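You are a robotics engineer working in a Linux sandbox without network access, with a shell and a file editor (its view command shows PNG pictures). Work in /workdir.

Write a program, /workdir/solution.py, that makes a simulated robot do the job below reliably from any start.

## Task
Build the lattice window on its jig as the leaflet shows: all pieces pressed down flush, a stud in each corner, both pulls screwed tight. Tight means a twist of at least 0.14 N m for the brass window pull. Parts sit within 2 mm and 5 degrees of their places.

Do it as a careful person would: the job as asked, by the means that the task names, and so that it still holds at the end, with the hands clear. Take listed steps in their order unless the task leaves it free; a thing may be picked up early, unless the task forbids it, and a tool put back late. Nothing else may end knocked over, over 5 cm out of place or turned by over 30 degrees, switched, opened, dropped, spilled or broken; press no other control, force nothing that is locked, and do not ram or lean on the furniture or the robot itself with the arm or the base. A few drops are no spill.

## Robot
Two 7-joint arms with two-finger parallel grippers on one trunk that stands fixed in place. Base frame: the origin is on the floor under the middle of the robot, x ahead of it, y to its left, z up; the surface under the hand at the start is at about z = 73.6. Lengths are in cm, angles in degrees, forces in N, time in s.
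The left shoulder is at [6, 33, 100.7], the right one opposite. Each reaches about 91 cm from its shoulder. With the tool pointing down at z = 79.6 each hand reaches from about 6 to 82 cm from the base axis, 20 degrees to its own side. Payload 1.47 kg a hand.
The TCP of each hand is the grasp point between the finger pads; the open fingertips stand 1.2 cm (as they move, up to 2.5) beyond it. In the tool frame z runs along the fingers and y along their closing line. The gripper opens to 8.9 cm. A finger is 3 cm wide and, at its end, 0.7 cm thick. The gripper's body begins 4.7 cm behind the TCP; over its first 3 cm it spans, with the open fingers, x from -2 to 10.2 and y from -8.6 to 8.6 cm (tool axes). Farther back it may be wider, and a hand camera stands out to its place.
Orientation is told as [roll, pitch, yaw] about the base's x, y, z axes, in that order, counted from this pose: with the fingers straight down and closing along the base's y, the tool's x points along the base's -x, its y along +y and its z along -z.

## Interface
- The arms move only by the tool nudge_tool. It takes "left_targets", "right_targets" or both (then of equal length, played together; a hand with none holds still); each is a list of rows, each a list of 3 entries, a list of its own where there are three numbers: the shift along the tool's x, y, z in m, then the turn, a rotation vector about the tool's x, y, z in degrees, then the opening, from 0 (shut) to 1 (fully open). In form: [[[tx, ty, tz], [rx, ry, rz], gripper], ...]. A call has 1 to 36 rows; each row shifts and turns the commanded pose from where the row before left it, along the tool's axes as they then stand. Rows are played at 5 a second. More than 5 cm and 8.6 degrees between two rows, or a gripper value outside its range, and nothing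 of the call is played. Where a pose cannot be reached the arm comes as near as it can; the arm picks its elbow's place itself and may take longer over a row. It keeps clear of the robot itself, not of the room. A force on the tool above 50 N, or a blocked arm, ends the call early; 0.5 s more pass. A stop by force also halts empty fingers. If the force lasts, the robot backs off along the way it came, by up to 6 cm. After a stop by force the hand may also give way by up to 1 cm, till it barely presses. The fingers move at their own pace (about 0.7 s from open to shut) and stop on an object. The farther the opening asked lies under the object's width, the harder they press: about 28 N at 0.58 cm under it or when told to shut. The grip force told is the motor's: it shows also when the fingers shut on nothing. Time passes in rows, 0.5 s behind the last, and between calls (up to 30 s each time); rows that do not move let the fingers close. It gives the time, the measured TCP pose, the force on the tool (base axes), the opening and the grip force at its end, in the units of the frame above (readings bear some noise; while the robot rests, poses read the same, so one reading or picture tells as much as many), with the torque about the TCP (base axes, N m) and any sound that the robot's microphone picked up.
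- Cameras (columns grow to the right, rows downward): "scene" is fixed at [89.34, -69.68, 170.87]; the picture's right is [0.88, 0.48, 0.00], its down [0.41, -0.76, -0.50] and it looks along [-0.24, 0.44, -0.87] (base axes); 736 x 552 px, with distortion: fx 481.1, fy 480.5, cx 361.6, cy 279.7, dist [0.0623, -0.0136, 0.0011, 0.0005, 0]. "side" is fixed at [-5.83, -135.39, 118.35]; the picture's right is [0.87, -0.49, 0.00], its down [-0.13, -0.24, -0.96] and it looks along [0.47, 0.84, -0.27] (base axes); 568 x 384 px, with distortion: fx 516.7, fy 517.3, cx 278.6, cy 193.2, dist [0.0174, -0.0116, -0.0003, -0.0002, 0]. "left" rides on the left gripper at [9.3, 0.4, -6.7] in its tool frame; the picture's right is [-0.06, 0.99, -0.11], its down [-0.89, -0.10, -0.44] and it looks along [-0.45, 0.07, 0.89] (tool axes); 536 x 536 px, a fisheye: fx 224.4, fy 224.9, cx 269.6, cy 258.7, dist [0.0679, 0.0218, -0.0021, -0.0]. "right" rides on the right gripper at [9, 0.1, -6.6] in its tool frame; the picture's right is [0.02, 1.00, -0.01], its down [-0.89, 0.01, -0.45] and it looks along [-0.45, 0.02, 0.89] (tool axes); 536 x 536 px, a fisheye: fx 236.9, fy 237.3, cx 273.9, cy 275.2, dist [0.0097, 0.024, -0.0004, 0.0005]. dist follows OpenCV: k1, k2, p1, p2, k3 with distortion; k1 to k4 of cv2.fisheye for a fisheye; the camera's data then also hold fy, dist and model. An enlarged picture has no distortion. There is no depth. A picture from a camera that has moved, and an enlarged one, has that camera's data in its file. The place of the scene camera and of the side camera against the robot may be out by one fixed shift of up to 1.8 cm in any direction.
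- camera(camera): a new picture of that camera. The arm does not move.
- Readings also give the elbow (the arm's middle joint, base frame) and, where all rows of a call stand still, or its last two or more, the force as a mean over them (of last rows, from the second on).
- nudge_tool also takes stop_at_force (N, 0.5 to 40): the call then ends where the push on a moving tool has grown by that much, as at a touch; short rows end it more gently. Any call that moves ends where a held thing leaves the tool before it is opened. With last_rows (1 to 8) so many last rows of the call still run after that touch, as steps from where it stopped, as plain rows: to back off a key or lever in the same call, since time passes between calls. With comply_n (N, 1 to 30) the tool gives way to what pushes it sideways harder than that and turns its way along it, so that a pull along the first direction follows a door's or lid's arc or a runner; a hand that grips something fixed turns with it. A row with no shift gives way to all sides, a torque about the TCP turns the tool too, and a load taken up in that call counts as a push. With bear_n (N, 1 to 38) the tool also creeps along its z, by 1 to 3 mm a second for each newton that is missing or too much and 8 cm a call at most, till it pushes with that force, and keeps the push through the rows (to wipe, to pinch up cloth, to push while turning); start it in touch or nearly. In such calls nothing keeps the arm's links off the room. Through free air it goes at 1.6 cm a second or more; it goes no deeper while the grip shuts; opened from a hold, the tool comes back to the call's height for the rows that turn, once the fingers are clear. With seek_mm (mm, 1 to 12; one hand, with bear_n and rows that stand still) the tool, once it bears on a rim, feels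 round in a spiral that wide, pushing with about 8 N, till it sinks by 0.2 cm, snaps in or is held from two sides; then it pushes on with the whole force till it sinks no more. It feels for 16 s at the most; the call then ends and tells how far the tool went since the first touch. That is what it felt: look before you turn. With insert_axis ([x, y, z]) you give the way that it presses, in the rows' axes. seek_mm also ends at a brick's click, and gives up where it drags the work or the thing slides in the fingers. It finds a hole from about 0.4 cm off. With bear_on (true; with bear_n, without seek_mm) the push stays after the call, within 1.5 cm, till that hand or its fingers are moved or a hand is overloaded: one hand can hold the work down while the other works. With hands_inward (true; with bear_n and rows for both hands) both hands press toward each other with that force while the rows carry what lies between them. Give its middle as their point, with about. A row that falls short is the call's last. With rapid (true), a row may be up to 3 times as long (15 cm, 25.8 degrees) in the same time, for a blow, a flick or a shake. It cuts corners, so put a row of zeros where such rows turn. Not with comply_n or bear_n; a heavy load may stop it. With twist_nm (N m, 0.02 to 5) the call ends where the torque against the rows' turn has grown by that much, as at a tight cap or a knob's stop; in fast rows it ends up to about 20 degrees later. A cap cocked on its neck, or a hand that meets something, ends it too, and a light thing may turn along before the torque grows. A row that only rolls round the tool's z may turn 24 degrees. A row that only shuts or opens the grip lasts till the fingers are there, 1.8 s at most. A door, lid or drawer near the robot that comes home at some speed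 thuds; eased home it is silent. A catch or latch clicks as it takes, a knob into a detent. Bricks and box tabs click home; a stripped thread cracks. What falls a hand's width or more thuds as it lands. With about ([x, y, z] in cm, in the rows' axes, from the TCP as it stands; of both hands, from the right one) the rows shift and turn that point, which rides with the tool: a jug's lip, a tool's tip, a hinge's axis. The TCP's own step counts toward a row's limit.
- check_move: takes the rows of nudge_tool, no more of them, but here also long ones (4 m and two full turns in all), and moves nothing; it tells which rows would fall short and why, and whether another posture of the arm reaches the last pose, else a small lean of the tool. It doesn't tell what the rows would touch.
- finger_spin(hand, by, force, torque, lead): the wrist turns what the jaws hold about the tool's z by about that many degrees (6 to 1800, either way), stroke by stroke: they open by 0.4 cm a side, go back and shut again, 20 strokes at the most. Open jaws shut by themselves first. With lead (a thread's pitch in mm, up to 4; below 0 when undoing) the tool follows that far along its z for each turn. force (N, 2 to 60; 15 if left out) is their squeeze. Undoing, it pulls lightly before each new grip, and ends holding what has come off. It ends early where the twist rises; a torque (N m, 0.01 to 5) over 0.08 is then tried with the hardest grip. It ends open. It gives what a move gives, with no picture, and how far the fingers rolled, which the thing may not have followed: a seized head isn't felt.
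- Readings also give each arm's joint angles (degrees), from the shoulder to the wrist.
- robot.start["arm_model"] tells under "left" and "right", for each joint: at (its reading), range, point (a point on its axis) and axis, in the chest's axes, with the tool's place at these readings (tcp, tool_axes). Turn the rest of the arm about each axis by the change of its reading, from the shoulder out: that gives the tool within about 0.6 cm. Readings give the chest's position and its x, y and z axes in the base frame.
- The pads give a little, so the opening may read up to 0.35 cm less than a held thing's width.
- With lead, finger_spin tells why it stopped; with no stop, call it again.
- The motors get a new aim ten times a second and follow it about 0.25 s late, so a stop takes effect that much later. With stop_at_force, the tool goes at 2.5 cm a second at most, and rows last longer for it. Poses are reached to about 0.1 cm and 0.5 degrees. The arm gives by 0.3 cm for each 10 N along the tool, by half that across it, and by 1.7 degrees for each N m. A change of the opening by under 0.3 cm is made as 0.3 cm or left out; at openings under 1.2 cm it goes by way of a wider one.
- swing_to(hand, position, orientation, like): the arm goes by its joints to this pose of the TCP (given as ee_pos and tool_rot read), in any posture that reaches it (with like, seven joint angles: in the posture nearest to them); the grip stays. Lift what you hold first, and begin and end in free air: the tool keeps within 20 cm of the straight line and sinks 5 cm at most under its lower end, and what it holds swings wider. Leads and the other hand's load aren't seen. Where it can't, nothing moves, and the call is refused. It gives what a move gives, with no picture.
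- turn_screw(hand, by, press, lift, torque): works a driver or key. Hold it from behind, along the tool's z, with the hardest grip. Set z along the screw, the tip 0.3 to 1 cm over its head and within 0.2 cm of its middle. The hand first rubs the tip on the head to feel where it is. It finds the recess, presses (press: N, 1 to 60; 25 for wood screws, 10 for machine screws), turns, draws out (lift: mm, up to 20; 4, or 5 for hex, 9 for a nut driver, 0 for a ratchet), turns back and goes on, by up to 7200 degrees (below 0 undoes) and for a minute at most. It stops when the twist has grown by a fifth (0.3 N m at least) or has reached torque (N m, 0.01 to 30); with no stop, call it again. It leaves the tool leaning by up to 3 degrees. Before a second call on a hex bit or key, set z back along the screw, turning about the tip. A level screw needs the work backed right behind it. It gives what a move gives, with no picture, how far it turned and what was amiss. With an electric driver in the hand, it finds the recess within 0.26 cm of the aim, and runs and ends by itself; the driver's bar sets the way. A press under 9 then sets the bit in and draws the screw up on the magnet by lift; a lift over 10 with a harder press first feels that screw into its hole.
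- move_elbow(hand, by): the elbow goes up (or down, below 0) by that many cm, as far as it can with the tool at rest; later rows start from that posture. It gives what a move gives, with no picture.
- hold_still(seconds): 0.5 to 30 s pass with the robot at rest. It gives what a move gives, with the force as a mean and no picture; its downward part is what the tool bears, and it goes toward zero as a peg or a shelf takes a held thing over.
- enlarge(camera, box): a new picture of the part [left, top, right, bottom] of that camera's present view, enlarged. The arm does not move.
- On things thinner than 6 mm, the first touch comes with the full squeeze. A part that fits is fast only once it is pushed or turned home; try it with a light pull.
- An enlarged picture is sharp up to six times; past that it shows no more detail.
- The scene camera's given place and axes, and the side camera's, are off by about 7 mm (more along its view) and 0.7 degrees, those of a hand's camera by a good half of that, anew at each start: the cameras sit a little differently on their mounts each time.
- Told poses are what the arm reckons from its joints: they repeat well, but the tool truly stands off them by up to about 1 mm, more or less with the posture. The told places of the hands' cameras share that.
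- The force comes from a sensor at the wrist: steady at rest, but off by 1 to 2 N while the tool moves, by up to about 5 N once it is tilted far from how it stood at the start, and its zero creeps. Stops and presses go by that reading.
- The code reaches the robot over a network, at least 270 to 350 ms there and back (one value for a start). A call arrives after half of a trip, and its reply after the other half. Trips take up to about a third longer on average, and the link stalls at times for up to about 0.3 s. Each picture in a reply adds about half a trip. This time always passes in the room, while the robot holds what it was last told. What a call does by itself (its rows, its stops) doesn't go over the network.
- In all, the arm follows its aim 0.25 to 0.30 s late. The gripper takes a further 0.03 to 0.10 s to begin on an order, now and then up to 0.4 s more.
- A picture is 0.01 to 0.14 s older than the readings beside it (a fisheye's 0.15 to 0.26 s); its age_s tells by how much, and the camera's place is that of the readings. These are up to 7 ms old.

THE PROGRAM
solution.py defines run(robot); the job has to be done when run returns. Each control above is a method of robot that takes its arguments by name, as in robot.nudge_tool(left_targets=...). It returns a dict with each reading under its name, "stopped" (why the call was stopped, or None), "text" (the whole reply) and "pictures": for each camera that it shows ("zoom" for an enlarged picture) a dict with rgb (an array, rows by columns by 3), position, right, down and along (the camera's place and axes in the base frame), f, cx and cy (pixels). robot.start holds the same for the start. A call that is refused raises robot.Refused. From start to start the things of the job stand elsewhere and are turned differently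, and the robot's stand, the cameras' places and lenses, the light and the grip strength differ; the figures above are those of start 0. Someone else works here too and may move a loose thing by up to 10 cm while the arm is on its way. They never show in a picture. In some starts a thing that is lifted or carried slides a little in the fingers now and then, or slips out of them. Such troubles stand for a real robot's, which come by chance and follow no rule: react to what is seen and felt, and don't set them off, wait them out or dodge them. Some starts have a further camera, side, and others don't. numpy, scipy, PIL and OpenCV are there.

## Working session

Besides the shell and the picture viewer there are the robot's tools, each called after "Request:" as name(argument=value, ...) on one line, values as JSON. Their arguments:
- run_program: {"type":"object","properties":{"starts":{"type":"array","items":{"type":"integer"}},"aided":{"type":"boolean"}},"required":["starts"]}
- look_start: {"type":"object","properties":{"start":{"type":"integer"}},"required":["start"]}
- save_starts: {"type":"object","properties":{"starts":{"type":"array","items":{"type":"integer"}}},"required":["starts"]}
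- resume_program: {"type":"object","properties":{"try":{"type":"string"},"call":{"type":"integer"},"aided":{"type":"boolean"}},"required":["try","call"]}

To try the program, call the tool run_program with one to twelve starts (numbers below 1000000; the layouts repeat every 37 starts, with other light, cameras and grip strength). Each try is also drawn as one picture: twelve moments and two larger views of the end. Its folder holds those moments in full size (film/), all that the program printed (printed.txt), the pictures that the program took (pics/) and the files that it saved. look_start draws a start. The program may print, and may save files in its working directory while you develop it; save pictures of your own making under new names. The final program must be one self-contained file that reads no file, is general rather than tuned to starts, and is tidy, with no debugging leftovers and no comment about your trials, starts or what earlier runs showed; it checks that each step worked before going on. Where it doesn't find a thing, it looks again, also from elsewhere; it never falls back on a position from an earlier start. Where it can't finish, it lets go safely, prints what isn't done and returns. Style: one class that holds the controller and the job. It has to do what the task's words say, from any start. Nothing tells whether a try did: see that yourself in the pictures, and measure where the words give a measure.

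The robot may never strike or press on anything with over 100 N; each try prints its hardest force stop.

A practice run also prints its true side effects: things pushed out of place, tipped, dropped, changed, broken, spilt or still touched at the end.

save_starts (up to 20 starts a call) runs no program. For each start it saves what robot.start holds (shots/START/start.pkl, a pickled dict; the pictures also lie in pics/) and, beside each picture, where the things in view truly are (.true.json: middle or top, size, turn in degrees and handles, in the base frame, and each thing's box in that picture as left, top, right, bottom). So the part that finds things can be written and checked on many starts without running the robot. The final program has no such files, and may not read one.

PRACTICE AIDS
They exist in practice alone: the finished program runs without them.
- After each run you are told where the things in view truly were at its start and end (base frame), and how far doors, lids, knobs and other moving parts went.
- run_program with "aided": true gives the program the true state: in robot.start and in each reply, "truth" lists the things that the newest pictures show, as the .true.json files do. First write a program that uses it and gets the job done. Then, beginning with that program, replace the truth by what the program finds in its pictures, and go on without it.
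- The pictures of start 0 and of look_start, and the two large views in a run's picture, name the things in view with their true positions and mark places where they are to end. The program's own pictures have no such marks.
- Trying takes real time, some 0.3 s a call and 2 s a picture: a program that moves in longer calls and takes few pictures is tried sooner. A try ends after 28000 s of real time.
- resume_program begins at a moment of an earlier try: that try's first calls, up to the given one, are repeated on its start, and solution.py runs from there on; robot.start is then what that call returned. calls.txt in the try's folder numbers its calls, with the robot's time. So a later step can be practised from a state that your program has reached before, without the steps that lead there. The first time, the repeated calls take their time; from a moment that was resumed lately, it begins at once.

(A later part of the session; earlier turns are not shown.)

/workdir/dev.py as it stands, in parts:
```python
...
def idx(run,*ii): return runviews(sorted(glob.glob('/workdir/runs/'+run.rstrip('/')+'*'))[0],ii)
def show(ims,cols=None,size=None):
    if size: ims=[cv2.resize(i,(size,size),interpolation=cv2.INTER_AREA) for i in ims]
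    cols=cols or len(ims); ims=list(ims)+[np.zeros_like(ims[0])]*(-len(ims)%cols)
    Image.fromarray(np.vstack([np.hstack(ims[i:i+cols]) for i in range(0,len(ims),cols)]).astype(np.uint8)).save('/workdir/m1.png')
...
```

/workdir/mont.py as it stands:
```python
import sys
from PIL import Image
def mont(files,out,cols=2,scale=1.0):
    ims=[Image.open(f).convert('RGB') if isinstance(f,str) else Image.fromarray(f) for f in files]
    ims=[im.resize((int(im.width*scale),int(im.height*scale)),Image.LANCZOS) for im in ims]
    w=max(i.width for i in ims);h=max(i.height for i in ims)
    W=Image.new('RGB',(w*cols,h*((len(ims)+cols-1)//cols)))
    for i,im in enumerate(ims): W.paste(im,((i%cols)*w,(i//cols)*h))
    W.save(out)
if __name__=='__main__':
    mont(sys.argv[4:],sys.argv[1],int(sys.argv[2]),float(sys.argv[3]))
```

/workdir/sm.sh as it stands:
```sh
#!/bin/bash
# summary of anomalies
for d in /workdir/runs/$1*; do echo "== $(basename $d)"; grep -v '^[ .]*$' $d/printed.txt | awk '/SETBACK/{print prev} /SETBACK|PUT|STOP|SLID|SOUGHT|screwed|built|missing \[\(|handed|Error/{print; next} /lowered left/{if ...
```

```bash
cd /workdir; cat > /tmp/v.py <<'E'
from dev import *
vs=idx('026_start18',80,81,82,83,84,85)
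show([v.rgb for v in vs],3,400)
E
python3 -c "exec(open('/tmp/v.py').read())"; ./sm.sh 026 130 14
```

```text
== 026_start14
[186] survey missing [('stud', 1)] views 7
[454]   STOP stopped in row 19 (right hand): the held thing left the tool; the commanded pose is now th [60.36  4.64  7.57] [-0.11
[447]   closed  1.2 [ 0.05 -0.05 -0.03]
[454] SETBACK 1 stopped in row 19 (right hand): the held thing left the tool; the commanded pose
[541]   SLID [ 0.06  0.02 -0.03] [-0.09  0.6  -0.19] 1.0
[557]   handed right None [1.2, [0.1, 1.1, 0.6], 1.8, [0.1, 0.6, -1.0]]
[826]   SOUGHT [ 0.05 -0.04  1.69] [-0.09  0.05  0.06] it sank an [ 1.  -0.4  0.1]
[924]   SOUGHT [0.03 0.01 0.76] [-0.03  0.04 -0.06] it sank an [-0.2  0.2  0.4]
[955]   STOP stopped in row 7 (left hand): the held thing left the tool; the commanded pose is now the  [68.41 19.94  8.95] [ -1.3
[950]   closed  1.2 [ 0.09 -0.01  0.01]
[955] SETBACK 1 stopped in row 7 (left hand): the held thing left the tool; the commanded pose i
[1270]   SOUGHT [0.03 0.1  1.11] [-0.06  0.1  -0.26] it sank an [-0.1 -0.2  0.7]
[1279]   press left [  9.8  -13.8    3.25] pitch 38.0 proud -0.38 [0.4, 0.8, 0.2] None
[1279]   press left [  9.8  -13.8    3.25] pitch 38.0 proud -0.38 [0.4, 0.8, 0.2] None
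== 026_start15
[193]   STOP stopped in row 10 (right hand): the held thing left the tool; the commanded pose is now th [43.79 -1.53  8.49] [ 0.01
[188]   closed  2.49 [-0.02  0.   -0.06]
[193] SETBACK 1 stopped in row 10 (right hand): the held thing left the tool; the commanded pose
[322]   SLID [-0.04  0.   -0.18] [0.03 3.89 0.34] 1.0
[360]   seen [0. 0. 0.] [ 0. -0.  0.] 0.0 0
[360] SETBACK 1 
[534]   STOP stopped in row 1 (right hand): the held thing left the tool; the commanded pose is now the [ 50.48 -70.6    8.13] [14
[530]   closed  1.2 [-0.   -0.02 -0.02]
[534] SETBACK 1 stopped in row 1 (right hand): the held thing left the tool; the commanded pose 
[674]   SOUGHT [-0.06  0.11  0.76] [-0.2   0.01 -0.04]  it sank a [0.6 0.1 0.2]
[829]   SOUGHT [-0.02 -0.01  0.75] [-0.18 -0.01 -0.08]  [-1.9  1.4  1.4]
[872]   STOP stopped in row 6 (right hand): the held thing left the tool; the commanded pose is now the [ 63.61 -49.78   8.28] [-0
[870]   closed  1.2 [ 0.    0.06 -0.03]
[872] SETBACK 1 stopped in row 6 (right hand): the held thing left the tool; the commanded pose 
== 026_start16
[378]   seen [0. 0. 0.] [ 0. -0.  0.] 0.0 0
[378] SETBACK 1 
[623]   SOUGHT [ 0.01 -0.03  0.66] [-0.01 -0.02 -0.06]  it sank a [-0.2  0.1  1.4]
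[788]   SOUGHT [ 0.07 -0.01  0.74] [-0.04  0.07 -0.1 ]  [ 0.1 -0.6  0.9]
[843]   SOUGHT [0.01 0.   0.75] [-0.03  0.01  0.01]  it sank a [-0.8  0.1  1. ]
[954]   SOUGHT [-0.   -0.03  1.47] [-0.09  0.02 -0.06]  it sank a [0.6 0.3 0.1]
[1029]   SOUGHT [-0.02  0.01  0.91] [-0.14 -0.03 -0.23]  [0.8 0.  0.9]
[1395]   screwed 1084.0 0.31
[1633]   screwed 1092.7 0.29
The window is built.
== 026_start17
[508]   SOUGHT [-0.01  0.01  0.72] [-0.13  0.06 -0.03]  [-0.9  1.8  0.7]
[672]   SOUGHT [-0.    0.05  1.47] [0.05 0.04 0.  ]  [-1.1 -0.3 -0.7]
[707]   STOP stopped in row 6 (right hand): the held thing left the tool; the commanded pose is now the [ 61.84 -46.28   8.22] [ 0
[705]   closed  1.2 [0.03 0.01 0.01]
[707] SETBACK 1 stopped in row 6 (right hand): the held thing left the tool; the commanded pose 
[777]   SLID [-0.11  0.   -0.28] [-0.01 -2.98  0.02] 1.0
[795]   SOUGHT [0.09 0.03 1.05] [-0.3  -0.08  0.08]  it sank a [-0.1  0.   0.9]
[896]   handed left None [1.8, [1.1, 0.1, 0.7], 1.2, [0.3, 0.7, 0.2]]
[1171]   SOUGHT [0.02 0.06 0.71] [-0.03 -0.1   0.6 ]  [ 1.7  1.8 -0.1]
[1193]   SOUGHT [-0.03 -0.1   0.6 ] [0.04 0.04 0.43]  [-1.  -0.4  0.9]
[1384]   screwed 1104.0 0.29
[1441]   SOUGHT [-0.03  0.05  0.57] [-0.03  0.09  0.33]  [-0.4  0.2  1.8]
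[1623]   screwed 1095.8 0.3
The window is built.
== 026_start18
[458]   SOUGHT [-0.03 -0.01  0.64] [-0.12  0.04 -0.12] it sank an [ 0.  -0.8  1. ]
[629]   SOUGHT [0.07 0.1  0.72] [ 0.1   0.05 -0.24]  [-1.4 -1.5  1. ]
[674]   SOUGHT [0.06 0.03 1.42] [-0.08  0.01 -0.05]  it sank a [0.9 0.5 0.6]
[730]   SOUGHT [0.03 0.06 0.67] [-0.09 -0.01 -0.09]  it sank a [0.3 0.4 0.7]
[777]   SOUGHT [-0.05  0.04  0.75] [-0.08  0.02 -0.08]  it sank a [ 0.1 -0.1  1.1]
[1030]   SOUGHT [0.05 0.03 0.55] [-0.03 -0.1   0.27]  [ 1.4  1.8 -1. ]
[1194]   screwed 1070.8 0.4
[1325]   screwed 540.0 0.0
[1325]   GRIP 0.0
[1328] SETBACK 1 
[1429]   closed stopped in row 6 (left hand): the force on the tool changed  4.72 [ 0.09 -0.05  0.98]
[1431] SETBACK 2 
[1542]   closed stopped in row 7 (left hand): the force on the tool changed  4.75 [ 0.16 -0.1   0.62]
[1544] SETBACK 3 
== 026_start19
[524]   SOUGHT [0.02 0.01 0.74] [-0.09  0.03 -0.04] it sank an [0.2 0.3 0.5]
[562]   STOP stopped in row 1 (right hand): the held thing left the tool; the commanded pose is now the [ 50.02 -22.05   8.57] [20
[559]   closed  2.4 [-0.02  0.01 -0.  ]
[562] SETBACK 1 stopped in row 1 (right hand): the held thing left the tool; the commanded pose 
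[633]   STOP stopped in row 11 (right hand): the held thing left the tool; the commanded pose is now th [62.57 -9.44  9.1 ] [ 7.8 
[628]   closed  2.4 [-0.09  0.12 -0.01]
[633] SETBACK 2 stopped in row 11 (right hand): the held thing left the tool; the commanded pose
[734]   handed left None [1.8, [1.3, -1.1, -0.1], 2.4, [-1.3, 1.9, 0.6]]
[890]   seen [0. 0. 0.] [ 0. -0.  0.] 0.0 0
[890] SETBACK 1 
[1088]   SOUGHT [0.03 0.03 0.74] [ 0.03  0.1  -0.03] it sank an [0.3 0.4 1.5]
[1248]   closed stopped in row 5 (right hand): the force on the tool changed 3.27 [0.04 0.09 1.22]
[1250] SETBACK 1 
[1322]   STOP stopped in row 5 (right hand): the held thing left the tool; the commanded pose is now the [ 66.31 -11.7    9.01] [-
== 026_start41
[538]   SOUGHT [ 0.   -0.05  0.82] [-0.07 -0.02 -0.08]  [-1.5  1.5  0.8]
[642]   SOUGHT [ 0.06 -0.02  0.81] [ 0.04 -0.02  0.03]  it sank a [-0.3 -0.2  0.3]
[692]   SOUGHT [-0.01 -0.02  1.58] [-0.2  -0.01 -0.03]  it sank a [-0.2  0.5  0.8]
[782]   SOUGHT [ 0.09 -0.02  1.6 ] [ 0.05 -0.04  0.02]  it sank a [0.7 0.4 0.1]
[1266]   screwed 1077.3 0.46
[1634]   screwed 799.96 0.26
The window is built.
== 026_start42
[583]   SOUGHT [ 0.01 -0.    0.61] [ 0.01  0.05 -0.06]  [-1.5  1.   0.3]
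[790]   SOUGHT [ 0.02 -0.02  0.68] [-0.07 -0.07 -0.04]  [-0.6  0.7  0.6]
[826]   SLID [0.9  0.   0.48] [-0.01 -2.86 -0.08] 0.75
[838]   SOUGHT [0.03 0.02 0.86] [-0.08 -0.    0.02]  it sank a [-0.6  0.3  1.6]
[1247]   screwed 1108.6 0.38
[1296]   SOUGHT [0.02 0.02 0.68] [-0.05  0.07  0.35] it sank an [ 0.8 -0.3  1.5]
[1459]   screwed 1080.4 0.26
The window is built.
== 026_start43
[524]   SOUGHT [-0.02  0.01  0.77] [-0.22  0.   -0.08]  [-0.5 -0.2  0.6]
[574]   SOUGHT [0.06 0.   0.68] [-0.04 -0.04 -0.05]  it sank a [-0.1  0.   2. ]
[754]   SLID [ 0.72 -0.02 -0.24] [ 0.06  2.73 -0.07] 1.0
[782]   SOUGHT [ 0.09 -0.    0.99] [-0.39  0.04  0.96]  [ 0.5 -0.4  2.1]
[804]   SOUGHT [-0.39  0.04  0.96] [-0.97 -0.    0.82]  [0.4 0.7 0. ]
[824]   SOUGHT [-0.97 -0.    0.82] [-0.85 -0.2   0.74]  [-0.3 -1.1  1.6]
[825]   SLID [-0.15 -0.01 -0.07] [0.04 5.24 0.23] 1.0
[848]   SOUGHT [ 0.08 -0.01  0.89] [-0.1   0.07  0.08] it sank an [-0.3  0.3  0.7]
[1489]   screwed 1072.4 0.4
[1516]   STOP stopped in row 1 (left hand): the held thing left the tool; the commanded pose is now the  [ 49.96 -26.22   8.18] [-
[1513]   closed  2.48 [-0.   -0.04 -0.03]
[1522] SETBACK 1 
[1839]   screwed 1097.7 0.41
The window is built.
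== 026_start9
[882]   SOUGHT [-0.03 -0.03  1.16] [-0.09 -0.01 -0.16]  it sank a [0.4 0.3 0.6]
[937]   SOUGHT [ 0.01 -0.01  0.68] [-0.08  0.06 -0.27] it sank an [0.2 0.  1. ]
[1151]   screwed 1079.6 0.48
[1365]   screwed 1078.7 0.46
The window is built.
```

View /workdir/m1.png

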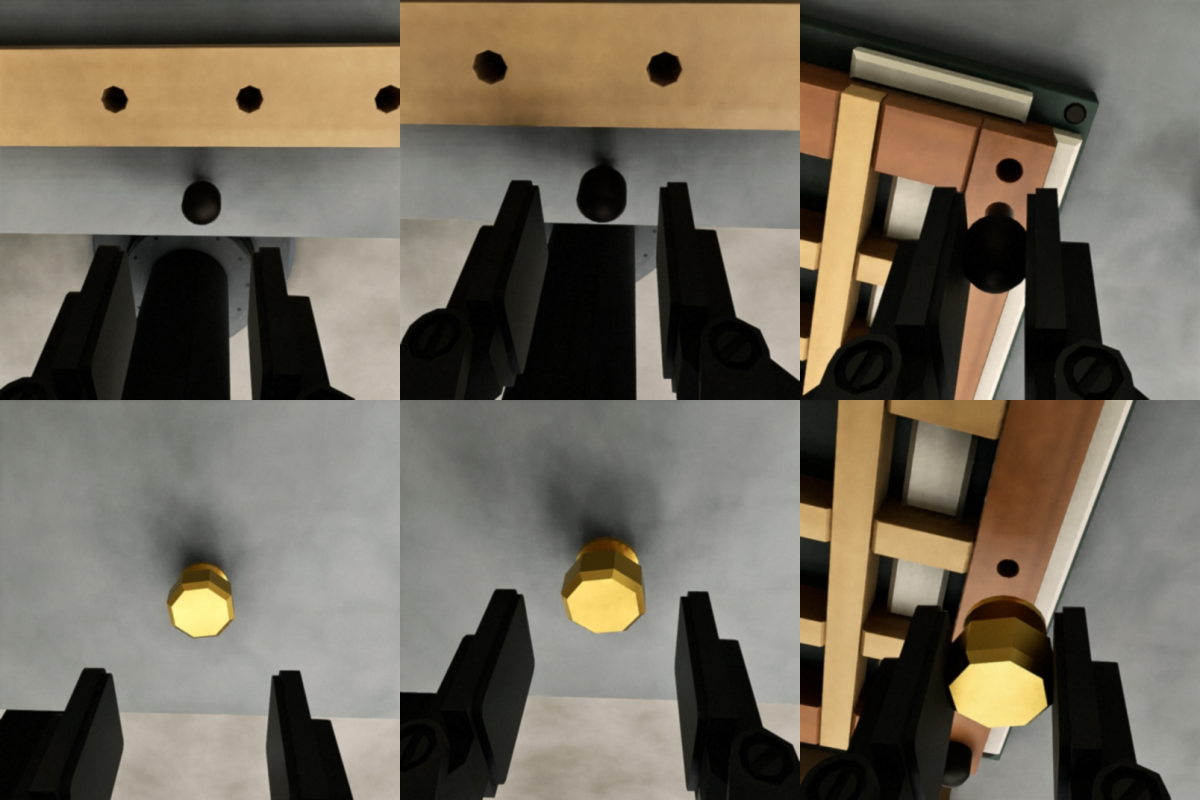

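Request:
resume_program(try="026_start18", call=504, aided=true)

```text
start 18: the program ran to its end; ended at 982 s after 1 calls; force stops 0; side effects: none; picture: runs/029_start18/film.png
truly, at the start (base frame, cm): long frame piece middle [58.3, -35.4, 74.5], turned 179.0 degrees; long frame piece middle [61.8, 25.0, 74.5], turned -4.0 degrees; long lattice bar middle [63.9, 30.9, 74.5], turned 2.0 degrees; long lattice bar middle [65.4, -27.5, 74.5], turned -6.0 degrees; long lattice bar middle [68.8, 49.8, 74.5], turned 34.0 degrees; short frame piece middle [54.8, -41.1, 74.5], turned -175.0 degrees; short frame piece middle [67.1, 35.4, 74.5], turned 177.0 degrees; short lattice bar middle [63.7, -31.6, 74.5], turned 0.0 degrees; short lattice bar middle [57.1, 19.6, 74.5], turned -173.0 degrees; short lattice bar middle [65.8, -18.9, 74.5], turned 4.0 degrees; short lattice bar middle [69.8, -54.0, 74.5], turned -2.0 degrees; short lattice bar middle [59.0, -47.2, 74.5], turned 9.0 degrees; iron corner stud middle [44.9, -6.3, 75.1], turned 67.0 degrees; iron corner stud middle [51.5, -21.0, 75.1], turned -79.0 degrees; iron corner stud middle [44.1, -13.2, 75.1], turned -140.0 degrees; iron corner stud middle [43.4, 11.5, 75.1], turned -79.0 degrees
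truly, at the end (base frame, cm): long frame piece middle [76.6, -0.8, 75.7], turned -90.0 degrees; long frame piece middle [57.0, -0.7, 75.7], turned -90.0 degrees; long lattice bar middle [62.2, -0.7, 75.7], turned -90.0 degrees; long lattice bar middle [71.4, -0.8, 75.7], turned 90.0 degrees; long lattice bar middle [66.8, -0.7, 75.7], turned -90.0 degrees; short frame piece middle [66.8, -14.5, 75.7], turned 180.0 degrees; short frame piece middle [66.9, 13.1, 75.7], turned 180.0 degrees; short lattice bar middle [66.8, -0.7, 75.7], turned 0.0 degrees; short lattice bar middle [66.9, 8.1, 75.7], turned 180.0 degrees; short lattice bar middle [66.9, 3.6, 75.7], turned 0.0 degrees; short lattice bar middle [66.8, -9.5, 75.7], turned 0.0 degrees; short lattice bar middle [66.8, -5.1, 75.7], turned 0.0 degrees; iron corner stud middle [76.6, -14.6, 76.5], turned 81.0 degrees; iron corner stud middle [57.1, 13.1, 76.5], turned -46.0 degrees; iron corner stud middle [57.0, -14.5, 76.5], turned -154.0 degrees; iron corner stud middle [76.7, 13.0, 76.5], turned -63.0 degrees
short frame piece [66.8, -14.5, 75.7]
short frame piece [66.9, 13.1, 75.7]
iron corner stud [76.6, -14.6, 76.5]
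iron corner stud [57.1, 13.1, 76.5]
iron corner stud [57.0, -14.5, 76.5]
iron corner stud [76.7, 13.0, 76.5]
```

Request:
resume_program(try="026_start18", call=518, aided=true)

```text
start 18: the program ran to its end; ended at 1004 s after 1 calls; force stops 0; side effects: none; picture: runs/030_start18/film.png
truly, at the start (base frame, cm): long frame piece middle [58.3, -35.4, 74.5], turned 179.0 degrees; long frame piece middle [61.8, 25.0, 74.5], turned -4.0 degrees; long lattice bar middle [63.9, 30.9, 74.5], turned 2.0 degrees; long lattice bar middle [65.4, -27.5, 74.5], turned -6.0 degrees; long lattice bar middle [68.8, 49.8, 74.5], turned 34.0 degrees; short frame piece middle [54.8, -41.1, 74.5], turned -175.0 degrees; short frame piece middle [67.1, 35.4, 74.5], turned 177.0 degrees; short lattice bar middle [63.7, -31.6, 74.5], turned 0.0 degrees; short lattice bar middle [57.1, 19.6, 74.5], turned -173.0 degrees; short lattice bar middle [65.8, -18.9, 74.5], turned 4.0 degrees; short lattice bar middle [69.8, -54.0, 74.5], turned -2.0 degrees; short lattice bar middle [59.0, -47.2, 74.5], turned 9.0 degrees; iron corner stud middle [44.9, -6.3, 75.1], turned 67.0 degrees; iron corner stud middle [51.5, -21.0, 75.1], turned -79.0 degrees; iron corner stud middle [44.1, -13.2, 75.1], turned -140.0 degrees; iron corner stud middle [43.4, 11.5, 75.1], turned -79.0 degrees
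truly, at the end (base frame, cm): long frame piece middle [76.6, -0.8, 75.7], turned -90.0 degrees; long frame piece middle [57.0, -0.7, 75.7], turned -90.0 degrees; long lattice bar middle [62.2, -0.7, 75.7], turned -90.0 degrees; long lattice bar middle [71.4, -0.8, 75.7], turned 90.0 degrees; long lattice bar middle [66.8, -0.7, 75.7], turned -90.0 degrees; short frame piece middle [66.8, -14.5, 75.7], turned 180.0 degrees; short frame piece middle [66.9, 13.1, 75.7], turned 180.0 degrees; short lattice bar middle [66.8, -0.7, 75.7], turned 0.0 degrees; short lattice bar middle [66.9, 8.1, 75.7], turned 180.0 degrees; short lattice bar middle [66.9, 3.6, 75.7], turned 0.0 degrees; short lattice bar middle [66.8, -9.5, 75.7], turned 0.0 degrees; short lattice bar middle [66.8, -5.1, 75.7], turned 0.0 degrees; iron corner stud middle [76.6, -14.6, 76.5], turned 81.0 degrees; iron corner stud middle [57.1, 13.1, 76.5], turned -46.0 degrees; iron corner stud middle [57.0, -14.5, 76.5], turned -154.0 degrees; iron corner stud middle [76.7, 13.0, 76.5], turned -63.0 degrees
short frame piece [66.8, -14.5, 75.7]
short frame piece [66.9, 13.1, 75.7]
iron corner stud [76.6, -14.6, 76.5]
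iron corner stud [57.1, 13.1, 76.5]
iron corner stud [57.0, -14.5, 76.5]
iron corner stud [76.7, 13.0, 76.5]
```

```bash
cd /workdir && cat > solution.py <<'E'
import numpy as np
def state(robot):
    r = robot.camera(camera="scene")
    return [(t["name"][:11], t.get("centre")) for t in r["truth"] if "short frame" in t["name"] or "stud" in t["name"]]
def run(robot):
    print(robot.start["right_ee_pos"], robot.start["right_tool_rot"], robot.start["right_width"], robot.start["right_grasp_force"], robot.start["right_contact_force"])
    rows=[[[0,0,0.013/7],[0,0,0],0.0]]*7+[[[0,0,0],[0,0,0],0.0]]
    r=robot.nudge_tool(right_targets=rows, stop_at_force=4)
    print(r["text"][:1200])
    print(state(robot))
E
```

```text
(no output)
```

Request:
resume_program(try="026_start18", call=518, aided=true)

```text
start 18: the program ran to its end; ended at 1007 s after 2 calls; force stops 0; side effects: none; picture: runs/031_start18/film.png
truly, at the start (base frame, cm): long frame piece middle [58.3, -35.4, 74.5], turned 179.0 degrees; long frame piece middle [61.8, 25.0, 74.5], turned -4.0 degrees; long lattice bar middle [63.9, 30.9, 74.5], turned 2.0 degrees; long lattice bar middle [65.4, -27.5, 74.5], turned -6.0 degrees; long lattice bar middle [68.8, 49.8, 74.5], turned 34.0 degrees; short frame piece middle [54.8, -41.1, 74.5], turned -175.0 degrees; short frame piece middle [67.1, 35.4, 74.5], turned 177.0 degrees; short lattice bar middle [63.7, -31.6, 74.5], turned 0.0 degrees; short lattice bar middle [57.1, 19.6, 74.5], turned -173.0 degrees; short lattice bar middle [65.8, -18.9, 74.5], turned 4.0 degrees; short lattice bar middle [69.8, -54.0, 74.5], turned -2.0 degrees; short lattice bar middle [59.0, -47.2, 74.5], turned 9.0 degrees; iron corner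 stud middle [44.9, -6.3, 75.1], turned 67.0 degrees; iron corner stud middle [51.5, -21.0, 75.1], turned -79.0 degrees; iron corner stud middle [44.1, -13.2, 75.1], turned -140.0 degrees; iron corner stud middle [43.4, 11.5, 75.1], turned -79.0 degrees
truly, at the end (base frame, cm): long frame piece middle [76.6, -0.8, 75.7], turned -90.0 degrees; long frame piece middle [57.0, -0.7, 75.7], turned -90.0 degrees; long lattice bar middle [62.2, -0.7, 75.7], turned -90.0 degrees; long lattice bar middle [71.4, -0.8, 75.7], turned 90.0 degrees; long lattice bar middle [66.8, -0.7, 75.7], turned -90.0 degrees; short frame piece middle [66.8, -14.5, 75.7], turned 180.0 degrees; short frame piece middle [66.9, 13.1, 75.7], turned 180.0 degrees; short lattice bar middle [66.8, -0.7, 75.7], turned 0.0 degrees; short lattice bar middle [66.9, 8.1, 75.7], turned 180.0 degrees; short lattice bar middle [66.9, 3.6, 75.7], turned 0.0 degrees; short lattice bar middle [66.8, -9.5, 75.7], turned 0.0 degrees; short lattice bar middle [66.8, -5.1, 75.7], turned 0.0 degrees; iron corner stud middle [76.6, -14.6, 76.5], turned 81.0 degrees; iron corner stud middle [57.1, 13.1, 76.5], turned -46.0 degrees; iron corner stud middle [57.0, -14.5, 76.5], turned -154.0 degrees; iron corner stud middle [76.7, 13.0, 76.5], turned -63.0 degrees
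[58.34, -23.32, 81.2] [0.1, 0.1, -173.3] 0.0 15.4 [-0.3, -0.5, -0.4]
clock: 1006.1
left_ee_pos: [40.01, 37.99, 102.95]
left_tool_rot: [0.3, -0.2, 180.0]
left_contact_force: [0.4, 0.2, -0.2]
left_wrist_torque: [-0.04, 0.06, 0.02]
left_width: 0.0
left_grasp_force: 20.4
left_joint angles: [3.9, -26.7, -10.2, 131.6, -4.4, 75.0, -4.1]
left_elbow: [-2.39, 34.49, 129.19]
right_ee_pos: [58.33, -23.36, 79.84]
right_tool_rot: [0.1, 0.1, -173.3]
right_contact_force: [-0.1, -0.4, 0.1]
right_wrist_torque: [0.08, -0.01, 0.02]
right_width: 0.0
right_grasp_force: 15.7
right_joint angles: [-0.4, 25.4, 11.5, 113.6, -7.5, 41.6, 9.0]
right_elbow: [23.18, -32.11, 124.99]
right joints allow a turn about the tool's z of: [210.0, -220.0]
chest position: [0.0, -0.01, 100.7]
chest axes: [[1.0, 0.0, 0.0], [0.0, 1.0, 0.0], [0.0, 0.0, 1.0]]
[('short frame', [66.8, -14.5, 75.7]), ('short frame', [66.9, 13.1, 75.7]), ('iron corner', [76.6, -14.6, 76.5]), ('iron corner', [57.1, 13.1, 76.5]), ('iron corner', [57.0, -14.5, 76.5]), ('iron corner', [76.7, 13.0, 76.5])]
```

```bash
cd /workdir && cat > solution.py <<'E'
import numpy as np
def state(robot):
    r = robot.camera(camera="scene")
    return [(t["name"][:11], t.get("centre")) for t in r["truth"] if "short frame" in t["name"] or "stud" in t["name"]]
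def run(robot):
    print(robot.start["right_ee_pos"], robot.start["right_tool_rot"], robot.start["right_width"], robot.start["right_grasp_force"], robot.start["right_contact_force"])
    print(state(robot))
E
```

```text
(no output)
```

Request:
resume_program(try="028_start18", call=517, aided=true)

```text
start 18: the program ran to its end; ended at 1004 s after 1 calls; force stops 0; side effects: lw pull is still touched; picture: runs/032_start18/film.png
truly, at the start (base frame, cm): long frame piece middle [58.3, -35.4, 74.5], turned 179.0 degrees; long frame piece middle [61.8, 25.0, 74.5], turned -4.0 degrees; long lattice bar middle [63.9, 30.9, 74.5], turned 2.0 degrees; long lattice bar middle [65.4, -27.5, 74.5], turned -6.0 degrees; long lattice bar middle [68.8, 49.8, 74.5], turned 34.0 degrees; short frame piece middle [54.8, -41.1, 74.5], turned -175.0 degrees; short frame piece middle [67.1, 35.4, 74.5], turned 177.0 degrees; short lattice bar middle [63.7, -31.6, 74.5], turned 0.0 degrees; short lattice bar middle [57.1, 19.6, 74.5], turned -173.0 degrees; short lattice bar middle [65.8, -18.9, 74.5], turned 4.0 degrees; short lattice bar middle [69.8, -54.0, 74.5], turned -2.0 degrees; short lattice bar middle [59.0, -47.2, 74.5], turned 9.0 degrees; iron corner stud middle [44.9, -6.3, 75.1], turned 67.0 degrees; iron corner stud middle [51.5, -21.0, 75.1], turned -79.0 degrees; iron corner stud middle [44.1, -13.2, 75.1], turned -140.0 degrees; iron corner stud middle [43.4, 11.5, 75.1], turned -79.0 degrees
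truly, at the end (base frame, cm): long frame piece middle [76.6, -0.8, 75.7], turned -90.0 degrees; long frame piece middle [57.0, -0.7, 75.7], turned -90.0 degrees; long lattice bar middle [62.2, -0.7, 75.7], turned -90.0 degrees; long lattice bar middle [71.4, -0.8, 75.7], turned 90.0 degrees; long lattice bar middle [66.8, -0.7, 75.7], turned -90.0 degrees; short frame piece middle [66.8, -14.5, 75.7], turned 180.0 degrees; short frame piece middle [66.9, 13.1, 75.7], turned 180.0 degrees; short lattice bar middle [66.8, -0.7, 75.7], turned 0.0 degrees; short lattice bar middle [66.9, 8.1, 75.7], turned 180.0 degrees; short lattice bar middle [66.9, 3.6, 75.7], turned 0.0 degrees; short lattice bar middle [66.8, -9.5, 75.7], turned 0.0 degrees; short lattice bar middle [66.8, -5.1, 75.7], turned 0.0 degrees; iron corner stud middle [76.6, -14.6, 76.5], turned 81.0 degrees; iron corner stud middle [57.1, 13.1, 76.5], turned -46.0 degrees; iron corner stud middle [57.0, -14.5, 76.5], turned -154.0 degrees; brass window pull middle [66.8, -14.6, 79.0], turned -135.0 degrees
[66.93, -14.7, 81.6] [0.0, -0.1, -165.1] 2.6 25.2 [-0.1, -0.1, -0.7]
[('short frame', [66.8, -14.5, 75.7]), ('short frame', [66.9, 13.1, 75.7]), ('iron corner', [76.6, -14.6, 76.5]), ('iron corner', [57.1, 13.1, 76.5]), ('iron corner', [57.0, -14.5, 76.5]), ('iron corner', [76.7, 13.0, 76.5])]
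```

```bash
cd /workdir && cat > solution.py <<'E'
import numpy as np
def state(robot):
    r = robot.camera(camera="scene")
    return [(t["name"][:7], t.get("centre")) for t in r["truth"] if "short frame" in t["name"] or "stud" in t["name"] or "pull" in t["name"]]
def mv(robot,d,n=1,rest=0,**k):
    rows=[[[x/100/n for x in d],[0,0,0],0.0]]*n+[[[0,0,0],[0,0,0],0.0]]*rest
    r=robot.nudge_tool(right_targets=rows,**k)
    print(r["clock"],r["right_ee_pos"],r["right_tool_rot"],r["right_contact_force"],r["right_wrist_torque"],r["right_width"],r["stopped"],r.get("sound"))
    return r
def run(robot):
    mv(robot,[0,0,.35],1,2)
    mv(robot,[0,0,1.3],7,1,stop_at_force=4)
    print(state(robot))
E
```

```text
(no output)
```

Request:
resume_program(try="028_start18", call=517, aided=true)

```text
start 18: the program ran to its end; ended at 1008 s after 3 calls; force stops 0; side effects: lw pull is still touched; picture: runs/033_start18/film.png
truly, at the start (base frame, cm): long frame piece middle [58.3, -35.4, 74.5], turned 179.0 degrees; long frame piece middle [61.8, 25.0, 74.5], turned -4.0 degrees; long lattice bar middle [63.9, 30.9, 74.5], turned 2.0 degrees; long lattice bar middle [65.4, -27.5, 74.5], turned -6.0 degrees; long lattice bar middle [68.8, 49.8, 74.5], turned 34.0 degrees; short frame piece middle [54.8, -41.1, 74.5], turned -175.0 degrees; short frame piece middle [67.1, 35.4, 74.5], turned 177.0 degrees; short lattice bar middle [63.7, -31.6, 74.5], turned 0.0 degrees; short lattice bar middle [57.1, 19.6, 74.5], turned -173.0 degrees; short lattice bar middle [65.8, -18.9, 74.5], turned 4.0 degrees; short lattice bar middle [69.8, -54.0, 74.5], turned -2.0 degrees; short lattice bar middle [59.0, -47.2, 74.5], turned 9.0 degrees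; iron corner stud middle [44.9, -6.3, 75.1], turned 67.0 degrees; iron corner stud middle [51.5, -21.0, 75.1], turned -79.0 degrees; iron corner stud middle [44.1, -13.2, 75.1], turned -140.0 degrees; iron corner stud middle [43.4, 11.5, 75.1], turned -79.0 degrees
truly, at the end (base frame, cm): long frame piece middle [76.6, -0.8, 75.7], turned -90.0 degrees; long frame piece middle [57.0, -0.7, 75.7], turned -90.0 degrees; long lattice bar middle [62.2, -0.7, 75.7], turned -90.0 degrees; long lattice bar middle [71.4, -0.8, 75.7], turned 90.0 degrees; long lattice bar middle [66.8, -0.7, 75.7], turned -90.0 degrees; short frame piece middle [66.8, -14.6, 75.9], turned 180.0 degrees; short frame piece middle [65.5, 21.1, 74.8], turned 176.0 degrees; short lattice bar middle [66.8, -0.7, 75.7], turned 0.0 degrees; short lattice bar middle [66.9, 8.0, 75.7], turned 180.0 degrees; short lattice bar middle [66.8, 3.7, 75.7], turned 0.0 degrees; short lattice bar middle [66.8, -9.5, 75.7], turned 0.0 degrees; short lattice bar middle [66.8, -5.1, 75.7], turned 0.0 degrees; iron corner stud middle [76.5, -14.6, 76.6], turned 68.0 degrees; iron corner stud middle [55.7, 20.1, 74.6], turned 24.0 degrees; iron corner stud middle [57.0, -14.5, 76.8], turned -154.0 degrees; brass window pull middle [66.8, -14.6, 78.0], turned -144.0 degrees
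1004.9 [66.89, -14.66, 81.27] [0.0, -0.1, -165.1] [0.0, -0.6, -0.7] [0.11, 0.0, 0.02] 2.6 None None
1007.0 [66.89, -14.63, 80.54] [-0.2, -0.1, -165.1] [-0.9, 0.4, -1.2] [0.15, -0.05, 0.01] 2.52 stopped in row 6 (right hand): the force on the tool changed by as much as was asked; the commanded pose now lies on the row's line, as far along as the tool got None
[('short f', [66.8, -14.6, 75.9]), ('short f', [65.5, 21.1, 74.8]), ('iron co', [76.5, -14.6, 76.6]), ('iron co', [55.7, 20.1, 74.6]), ('iron co', [57.0, -14.5, 76.8]), ('brass w', [66.8, -14.6, 78.0])]
```

```bash
cd /workdir && cat > /tmp/head.py <<'E'
import numpy as np
def state(robot):
    r = robot.camera(camera="scene")
    return [(t["name"][:1], *t.get("centre"), t.get("turn")) for t in r["truth"] if "short frame" in t["name"] or "stud" in t["name"] or "pull" in t["name"]]
def mv(robot,d,n=1,rest=0,g=0.0,quiet=False,**k):
    rows=[[[x/100/n for x in d],[0,0,0],g]]*n+[[[0,0,0],[0,0,0],g]]*rest
    r=robot.nudge_tool(right_targets=rows,**k)
    if not quiet: print(r["right_ee_pos"],r["right_contact_force"],r["right_wrist_torque"],r["right_width"],(r["stopped"] or "")[:16],r.get("sound"))
    return r
E
cat /tmp/head.py > solution.py; cat >> solution.py <<'E'
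def run(robot):
    mv(robot,[0,0,.35],1,2)
    mv(robot,[0,0,.36],2,2)
    for k in range(6):
        mv(robot,[0,0,.11],1,2)
        print(state(robot))
    r=robot.camera(camera="right"); print([t for t in r["truth"] if "pull" in t["name"]])
E
```

```text
(no output)
```

Request:
resume_program(try="028_start18", call=517, aided=true)

```text
start 18: the program ran to its end; ended at 1019 s after 15 calls; force stops 0; side effects: lw pull is still touched; picture: runs/034_start18/film.png
truly, at the start (base frame, cm): long frame piece middle [58.3, -35.4, 74.5], turned 179.0 degrees; long frame piece middle [61.8, 25.0, 74.5], turned -4.0 degrees; long lattice bar middle [63.9, 30.9, 74.5], turned 2.0 degrees; long lattice bar middle [65.4, -27.5, 74.5], turned -6.0 degrees; long lattice bar middle [68.8, 49.8, 74.5], turned 34.0 degrees; short frame piece middle [54.8, -41.1, 74.5], turned -175.0 degrees; short frame piece middle [67.1, 35.4, 74.5], turned 177.0 degrees; short lattice bar middle [63.7, -31.6, 74.5], turned 0.0 degrees; short lattice bar middle [57.1, 19.6, 74.5], turned -173.0 degrees; short lattice bar middle [65.8, -18.9, 74.5], turned 4.0 degrees; short lattice bar middle [69.8, -54.0, 74.5], turned -2.0 degrees; short lattice bar middle [59.0, -47.2, 74.5], turned 9.0 degrees; iron corner stud middle [44.9, -6.3, 75.1], turned 67.0 degrees; iron corner stud middle [51.5, -21.0, 75.1], turned -79.0 degrees; iron corner stud middle [44.1, -13.2, 75.1], turned -140.0 degrees; iron corner stud middle [43.4, 11.5, 75.1], turned -79.0 degrees
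truly, at the end (base frame, cm): long frame piece middle [76.6, -0.8, 75.7], turned -90.0 degrees; long frame piece middle [57.0, -0.7, 75.7], turned -90.0 degrees; long lattice bar middle [62.2, -0.7, 75.7], turned -90.0 degrees; long lattice bar middle [71.4, -0.8, 75.7], turned 90.0 degrees; long lattice bar middle [66.8, -0.7, 75.7], turned -90.0 degrees; short frame piece middle [66.8, -14.6, 75.7], turned 180.0 degrees; short frame piece middle [66.9, 13.1, 75.7], turned 180.0 degrees; short lattice bar middle [66.8, -0.7, 75.7], turned 0.0 degrees; short lattice bar middle [66.9, 8.1, 75.7], turned 180.0 degrees; short lattice bar middle [66.9, 3.6, 75.7], turned 0.0 degrees; short lattice bar middle [66.8, -9.5, 75.7], turned 0.0 degrees; short lattice bar middle [66.8, -5.1, 75.7], turned 0.0 degrees; iron corner stud middle [76.6, -14.6, 76.5], turned 65.0 degrees; iron corner stud middle [57.1, 13.1, 76.5], turned -46.0 degrees; iron corner stud middle [57.0, -14.5, 76.5], turned -143.0 degrees; brass window pull middle [66.8, -14.6, 77.8], turned -144.0 degrees
[66.89, -14.66, 81.27] [-0.1, -0.3, -0.6] [0.06, -0.01, 0.02] 2.6  None
[66.93, -14.62, 80.91] [-0.1, -0.6, -0.2] [0.09, 0.0, 0.02] 2.6  None
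[66.9, -14.63, 80.76] [-0.1, -0.2, -0.5] [0.05, -0.02, 0.01] 2.6  None
[('s', 66.8, -14.5, 75.7, None), ('s', 66.9, 13.1, 75.7, None), ('i', 76.6, -14.6, 76.5, None), ('i', 57.1, 13.1, 76.5, None), ('i', 57.0, -14.5, 76.5, None), ('b', 66.9, -14.6, 78.2, None)]
[66.89, -14.64, 80.65] [-0.2, -0.3, -0.4] [0.06, -0.03, 0.02] 2.6  None
[('s', 66.8, -14.5, 75.7, None), ('s', 66.9, 13.1, 75.7, None), ('i', 76.6, -14.6, 76.5, None), ('i', 57.1, 13.1, 76.5, None), ('i', 57.0, -14.5, 76.5, None), ('b', 66.9, -14.6, 78.1, None)]
[66.9, -14.66, 80.52] [-0.1, -0.3, -0.4] [0.06, -0.01, 0.01] 2.6  None
[('s', 66.8, -14.5, 75.7, None), ('s', 66.9, 13.1, 75.7, None), ('i', 76.6, -14.6, 76.5, None), ('i', 57.1, 13.1, 76.5, None), ('i', 57.0, -14.5, 76.5, None), ('b', 66.8, -14.6, 78.0, None)]
[66.89, -14.63, 80.41] [0.1, 0.3, -0.7] [0.09, -0.02, 0.02] 2.52  None
[('s', 66.7, -14.6, 75.7, None), ('s', 66.9, 13.1, 75.7, None), ('i', 76.5, -14.6, 76.5, None), ('i', 57.1, 13.1, 76.5, None), ('i', 56.9, -14.5, 76.5, None), ('b', 66.8, -14.6, 77.9, None)]
[66.88, -14.62, 80.31] [-0.6, 2.0, -0.3] [0.19, -0.07, 0.01] 2.52  None
[('s', 66.8, -14.6, 75.7, None), ('s', 66.9, 13.1, 75.7, None), ('i', 76.6, -14.6, 76.5, None), ('i', 57.1, 13.1, 76.5, None), ('i', 57.0, -14.5, 76.5, None), ('b', 66.8, -14.6, 77.8, None)]
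[66.88, -14.62, 80.3] [-0.6, 2.2, 1.1] [0.14, -0.02, 0.0] 2.52  None
[('s', 66.8, -14.6, 75.7, None), ('s', 66.9, 13.1, 75.7, None), ('i', 76.6, -14.6, 76.5, None), ('i', 57.1, 13.1, 76.5, None), ('i', 57.0, -14.5, 76.5, None), ('b', 66.8, -14.6, 77.8, None)]
[{'name': 'brass window pull', 'centre': [66.8, -14.6, 77.8], 'size': [2.7, 2.7, 3.0], 'yaw': -144.0, 'tilt': 1, 'foot_top_z': [76.2, 79.3]}]
```

```bash
cd /workdir && sed -i 's/t.get("turn"))/t.get("yaw"), t.get("tilt"))/' /tmp/head.py && cat /tmp/head.py > solution.py; cat >> solution.py <<'E'
def spin(robot,deg,dz=0.0,g=0.0):
    n=int(abs(deg)/6)+1
    return robot.nudge_tool(right_targets=[[[0,0,dz/100/n],[0,0,deg/n],g]]*n+[[[0,0,0],[0,0,0],g]]*2)
def run(robot):
    mv(robot,[0,0,.35],1,2)
    mv(robot,[0,0,.65],4,2,stop_at_force=4)
    print(state(robot))
    mv(robot,[0,0,0],1,2,g=0.42)
    print(state(robot))
    mv(robot,[0,0,0.3],1,2,g=0.42)
    mv(robot,[0,0,0],1,2,g=0.0)
    print(state(robot))
    mv(robot,[0,0,-0.3],2,2,g=0.0)
    print(state(robot))
    mv(robot,[0,0,-0.3],2,2,g=0.0)
    print(state(robot))
E
```

```text
(no output)
```

Request:
resume_program(try="028_start18", call=517, aided=true)

```text
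start 18: the program ran to its end; ended at 1017 s after 12 calls; force stops 0; side effects: lw pull is still touched; picture: runs/035_start18/film.png
truly, at the start (base frame, cm): long frame piece middle [58.3, -35.4, 74.5], turned 179.0 degrees; long frame piece middle [61.8, 25.0, 74.5], turned -4.0 degrees; long lattice bar middle [63.9, 30.9, 74.5], turned 2.0 degrees; long lattice bar middle [65.4, -27.5, 74.5], turned -6.0 degrees; long lattice bar middle [68.8, 49.8, 74.5], turned 34.0 degrees; short frame piece middle [54.8, -41.1, 74.5], turned -175.0 degrees; short frame piece middle [67.1, 35.4, 74.5], turned 177.0 degrees; short lattice bar middle [63.7, -31.6, 74.5], turned 0.0 degrees; short lattice bar middle [57.1, 19.6, 74.5], turned -173.0 degrees; short lattice bar middle [65.8, -18.9, 74.5], turned 4.0 degrees; short lattice bar middle [69.8, -54.0, 74.5], turned -2.0 degrees; short lattice bar middle [59.0, -47.2, 74.5], turned 9.0 degrees; iron corner stud middle [44.9, -6.3, 75.1], turned 67.0 degrees; iron corner stud middle [51.5, -21.0, 75.1], turned -79.0 degrees; iron corner stud middle [44.1, -13.2, 75.1], turned -140.0 degrees; iron corner stud middle [43.4, 11.5, 75.1], turned -79.0 degrees
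truly, at the end (base frame, cm): long frame piece middle [76.6, -0.8, 75.7], turned -90.0 degrees; long frame piece middle [57.0, -0.7, 75.7], turned -90.0 degrees; long lattice bar middle [62.2, -0.7, 75.7], turned -90.0 degrees; long lattice bar middle [71.4, -0.7, 75.7], turned 90.0 degrees; long lattice bar middle [66.8, -0.7, 75.7], turned -90.0 degrees; short frame piece middle [66.7, -14.6, 76.2], turned 180.0 degrees; short frame piece middle [66.9, 13.1, 75.7], turned 180.0 degrees; short lattice bar middle [66.8, -0.7, 75.7], turned 0.0 degrees; short lattice bar middle [66.9, 8.1, 75.7], turned 180.0 degrees; short lattice bar middle [66.9, 3.7, 75.7], turned 0.0 degrees; short lattice bar middle [66.8, -9.5, 75.7], turned 0.0 degrees; short lattice bar middle [66.8, -5.1, 75.7], turned 0.0 degrees; iron corner stud middle [76.6, -14.6, 77.0], turned 38.0 degrees; iron corner stud middle [57.1, 13.1, 76.5], turned -52.0 degrees; iron corner stud middle [56.9, -14.5, 77.0], turned -154.0 degrees; brass window pull middle [66.7, -14.6, 78.3], turned -140.0 degrees
[66.89, -14.66, 81.27] [0.0, -0.6, -0.7] [0.11, 0.0, 0.02] 2.6  None
[66.89, -14.63, 80.62] [0.0, -0.5, -0.5] [0.09, -0.01, 0.01] 2.6  None
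[('s', 66.8, -14.5, 75.7, 180.0, 0), ('s', 66.9, 13.1, 75.7, 180.0, 0), ('i', 76.6, -14.6, 76.5, 81.0, 0), ('i', 57.1, 13.1, 76.5, -46.0, 0), ('i', 57.0, -14.5, 76.5, -154.0, 0), ('b', 66.8, -14.6, 78.1, -135.0, 0)]
[66.89, -14.62, 80.63] [-0.2, -0.5, 0.2] [0.09, -0.03, 0.01] 3.75  None
[('s', 66.8, -14.5, 75.7, 180.0, 0), ('s', 66.9, 13.1, 75.7, 180.0, 0), ('i', 76.5, -14.6, 76.5, 38.0, 0), ('i', 57.1, 13.1, 76.5, -52.0, 0), ('i', 57.0, -14.5, 76.5, -155.0, 0), ('b', 66.8, -14.5, 77.7, -139.0, 0)]
[66.91, -14.64, 80.33] [-0.1, -0.4, -0.1] [0.07, -0.02, 0.01] 3.75  None
[66.9, -14.61, 80.32] [-0.5, 0.4, 0.2] [0.1, -0.03, 0.02] 2.52  None
[('s', 66.7, -14.6, 75.7, 180.0, 1), ('s', 66.9, 13.1, 75.7, 180.0, 0), ('i', 76.5, -14.6, 76.5, 38.0, 1), ('i', 57.1, 13.1, 76.5, -52.0, 0), ('i', 56.9, -14.5, 76.5, -154.0, 1), ('b', 66.7, -14.6, 77.8, -140.0, 1)]
[66.9, -14.64, 80.53] [-0.7, 1.8, -1.5] [0.25, -0.02, 0.01] 2.52  None
[('s', 66.8, -14.6, 75.9, 180.0, 1), ('s', 66.9, 13.1, 75.7, 180.0, 0), ('i', 76.6, -14.6, 76.7, 38.0, 1), ('i', 57.1, 13.1, 76.5, -52.0, 0), ('i', 57.0, -14.5, 76.7, -154.0, 1), ('b', 66.8, -14.6, 78.0, -140.0, 1)]
[66.92, -14.67, 80.84] [-0.3, -0.1, -1.5] [0.05, -0.05, 0.01] 2.52  None
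[('s', 66.7, -14.6, 76.2, 180.0, 1), ('s', 66.9, 13.1, 75.7, 180.0, 0), ('i', 76.6, -14.6, 77.0, 38.0, 1), ('i', 57.1, 13.1, 76.5, -52.0, 0), ('i', 57.0, -14.5, 77.0, -154.0, 1), ('b', 66.7, -14.6, 78.3, -140.0, 1)]
```

```bash
cd /workdir && cat >> /tmp/head.py <<'E'
def spin(robot,deg,dz=0.0,g=0.0):
    n=int(abs(deg)/6)+1
    return robot.nudge_tool(right_targets=[[[0,0,dz/100/n],[0,0,deg/n],g]]*n+[[[0,0,0],[0,0,0],g]]*2)
E
cat /tmp/head.py > solution.py; cat >> solution.py <<'E'
def run(robot):
    mv(robot,[0,0,.35],1,2)
    mv(robot,[0,0,.55],4,2,stop_at_force=4)
    print(state(robot))
    mv(robot,[0,0,0],1,2,g=0.42)
    print(state(robot))
    robot.hold_still(seconds=3)
    print(state(robot))
    mv(robot,[0,0,0.4],1,2,g=0.42)
    mv(robot,[0,0,0],1,2,g=0.0)
    print(state(robot))
    for k in range(4):
        spin(robot,-45)
        print(state(robot))
        mv(robot,[0,0,-0.4],2,2,g=0.0)
        print(state(robot))
        mv(robot,[0,0,0.4],2,2,g=0.0,stop_at_force=4)
E
```

```text
(no output)
```

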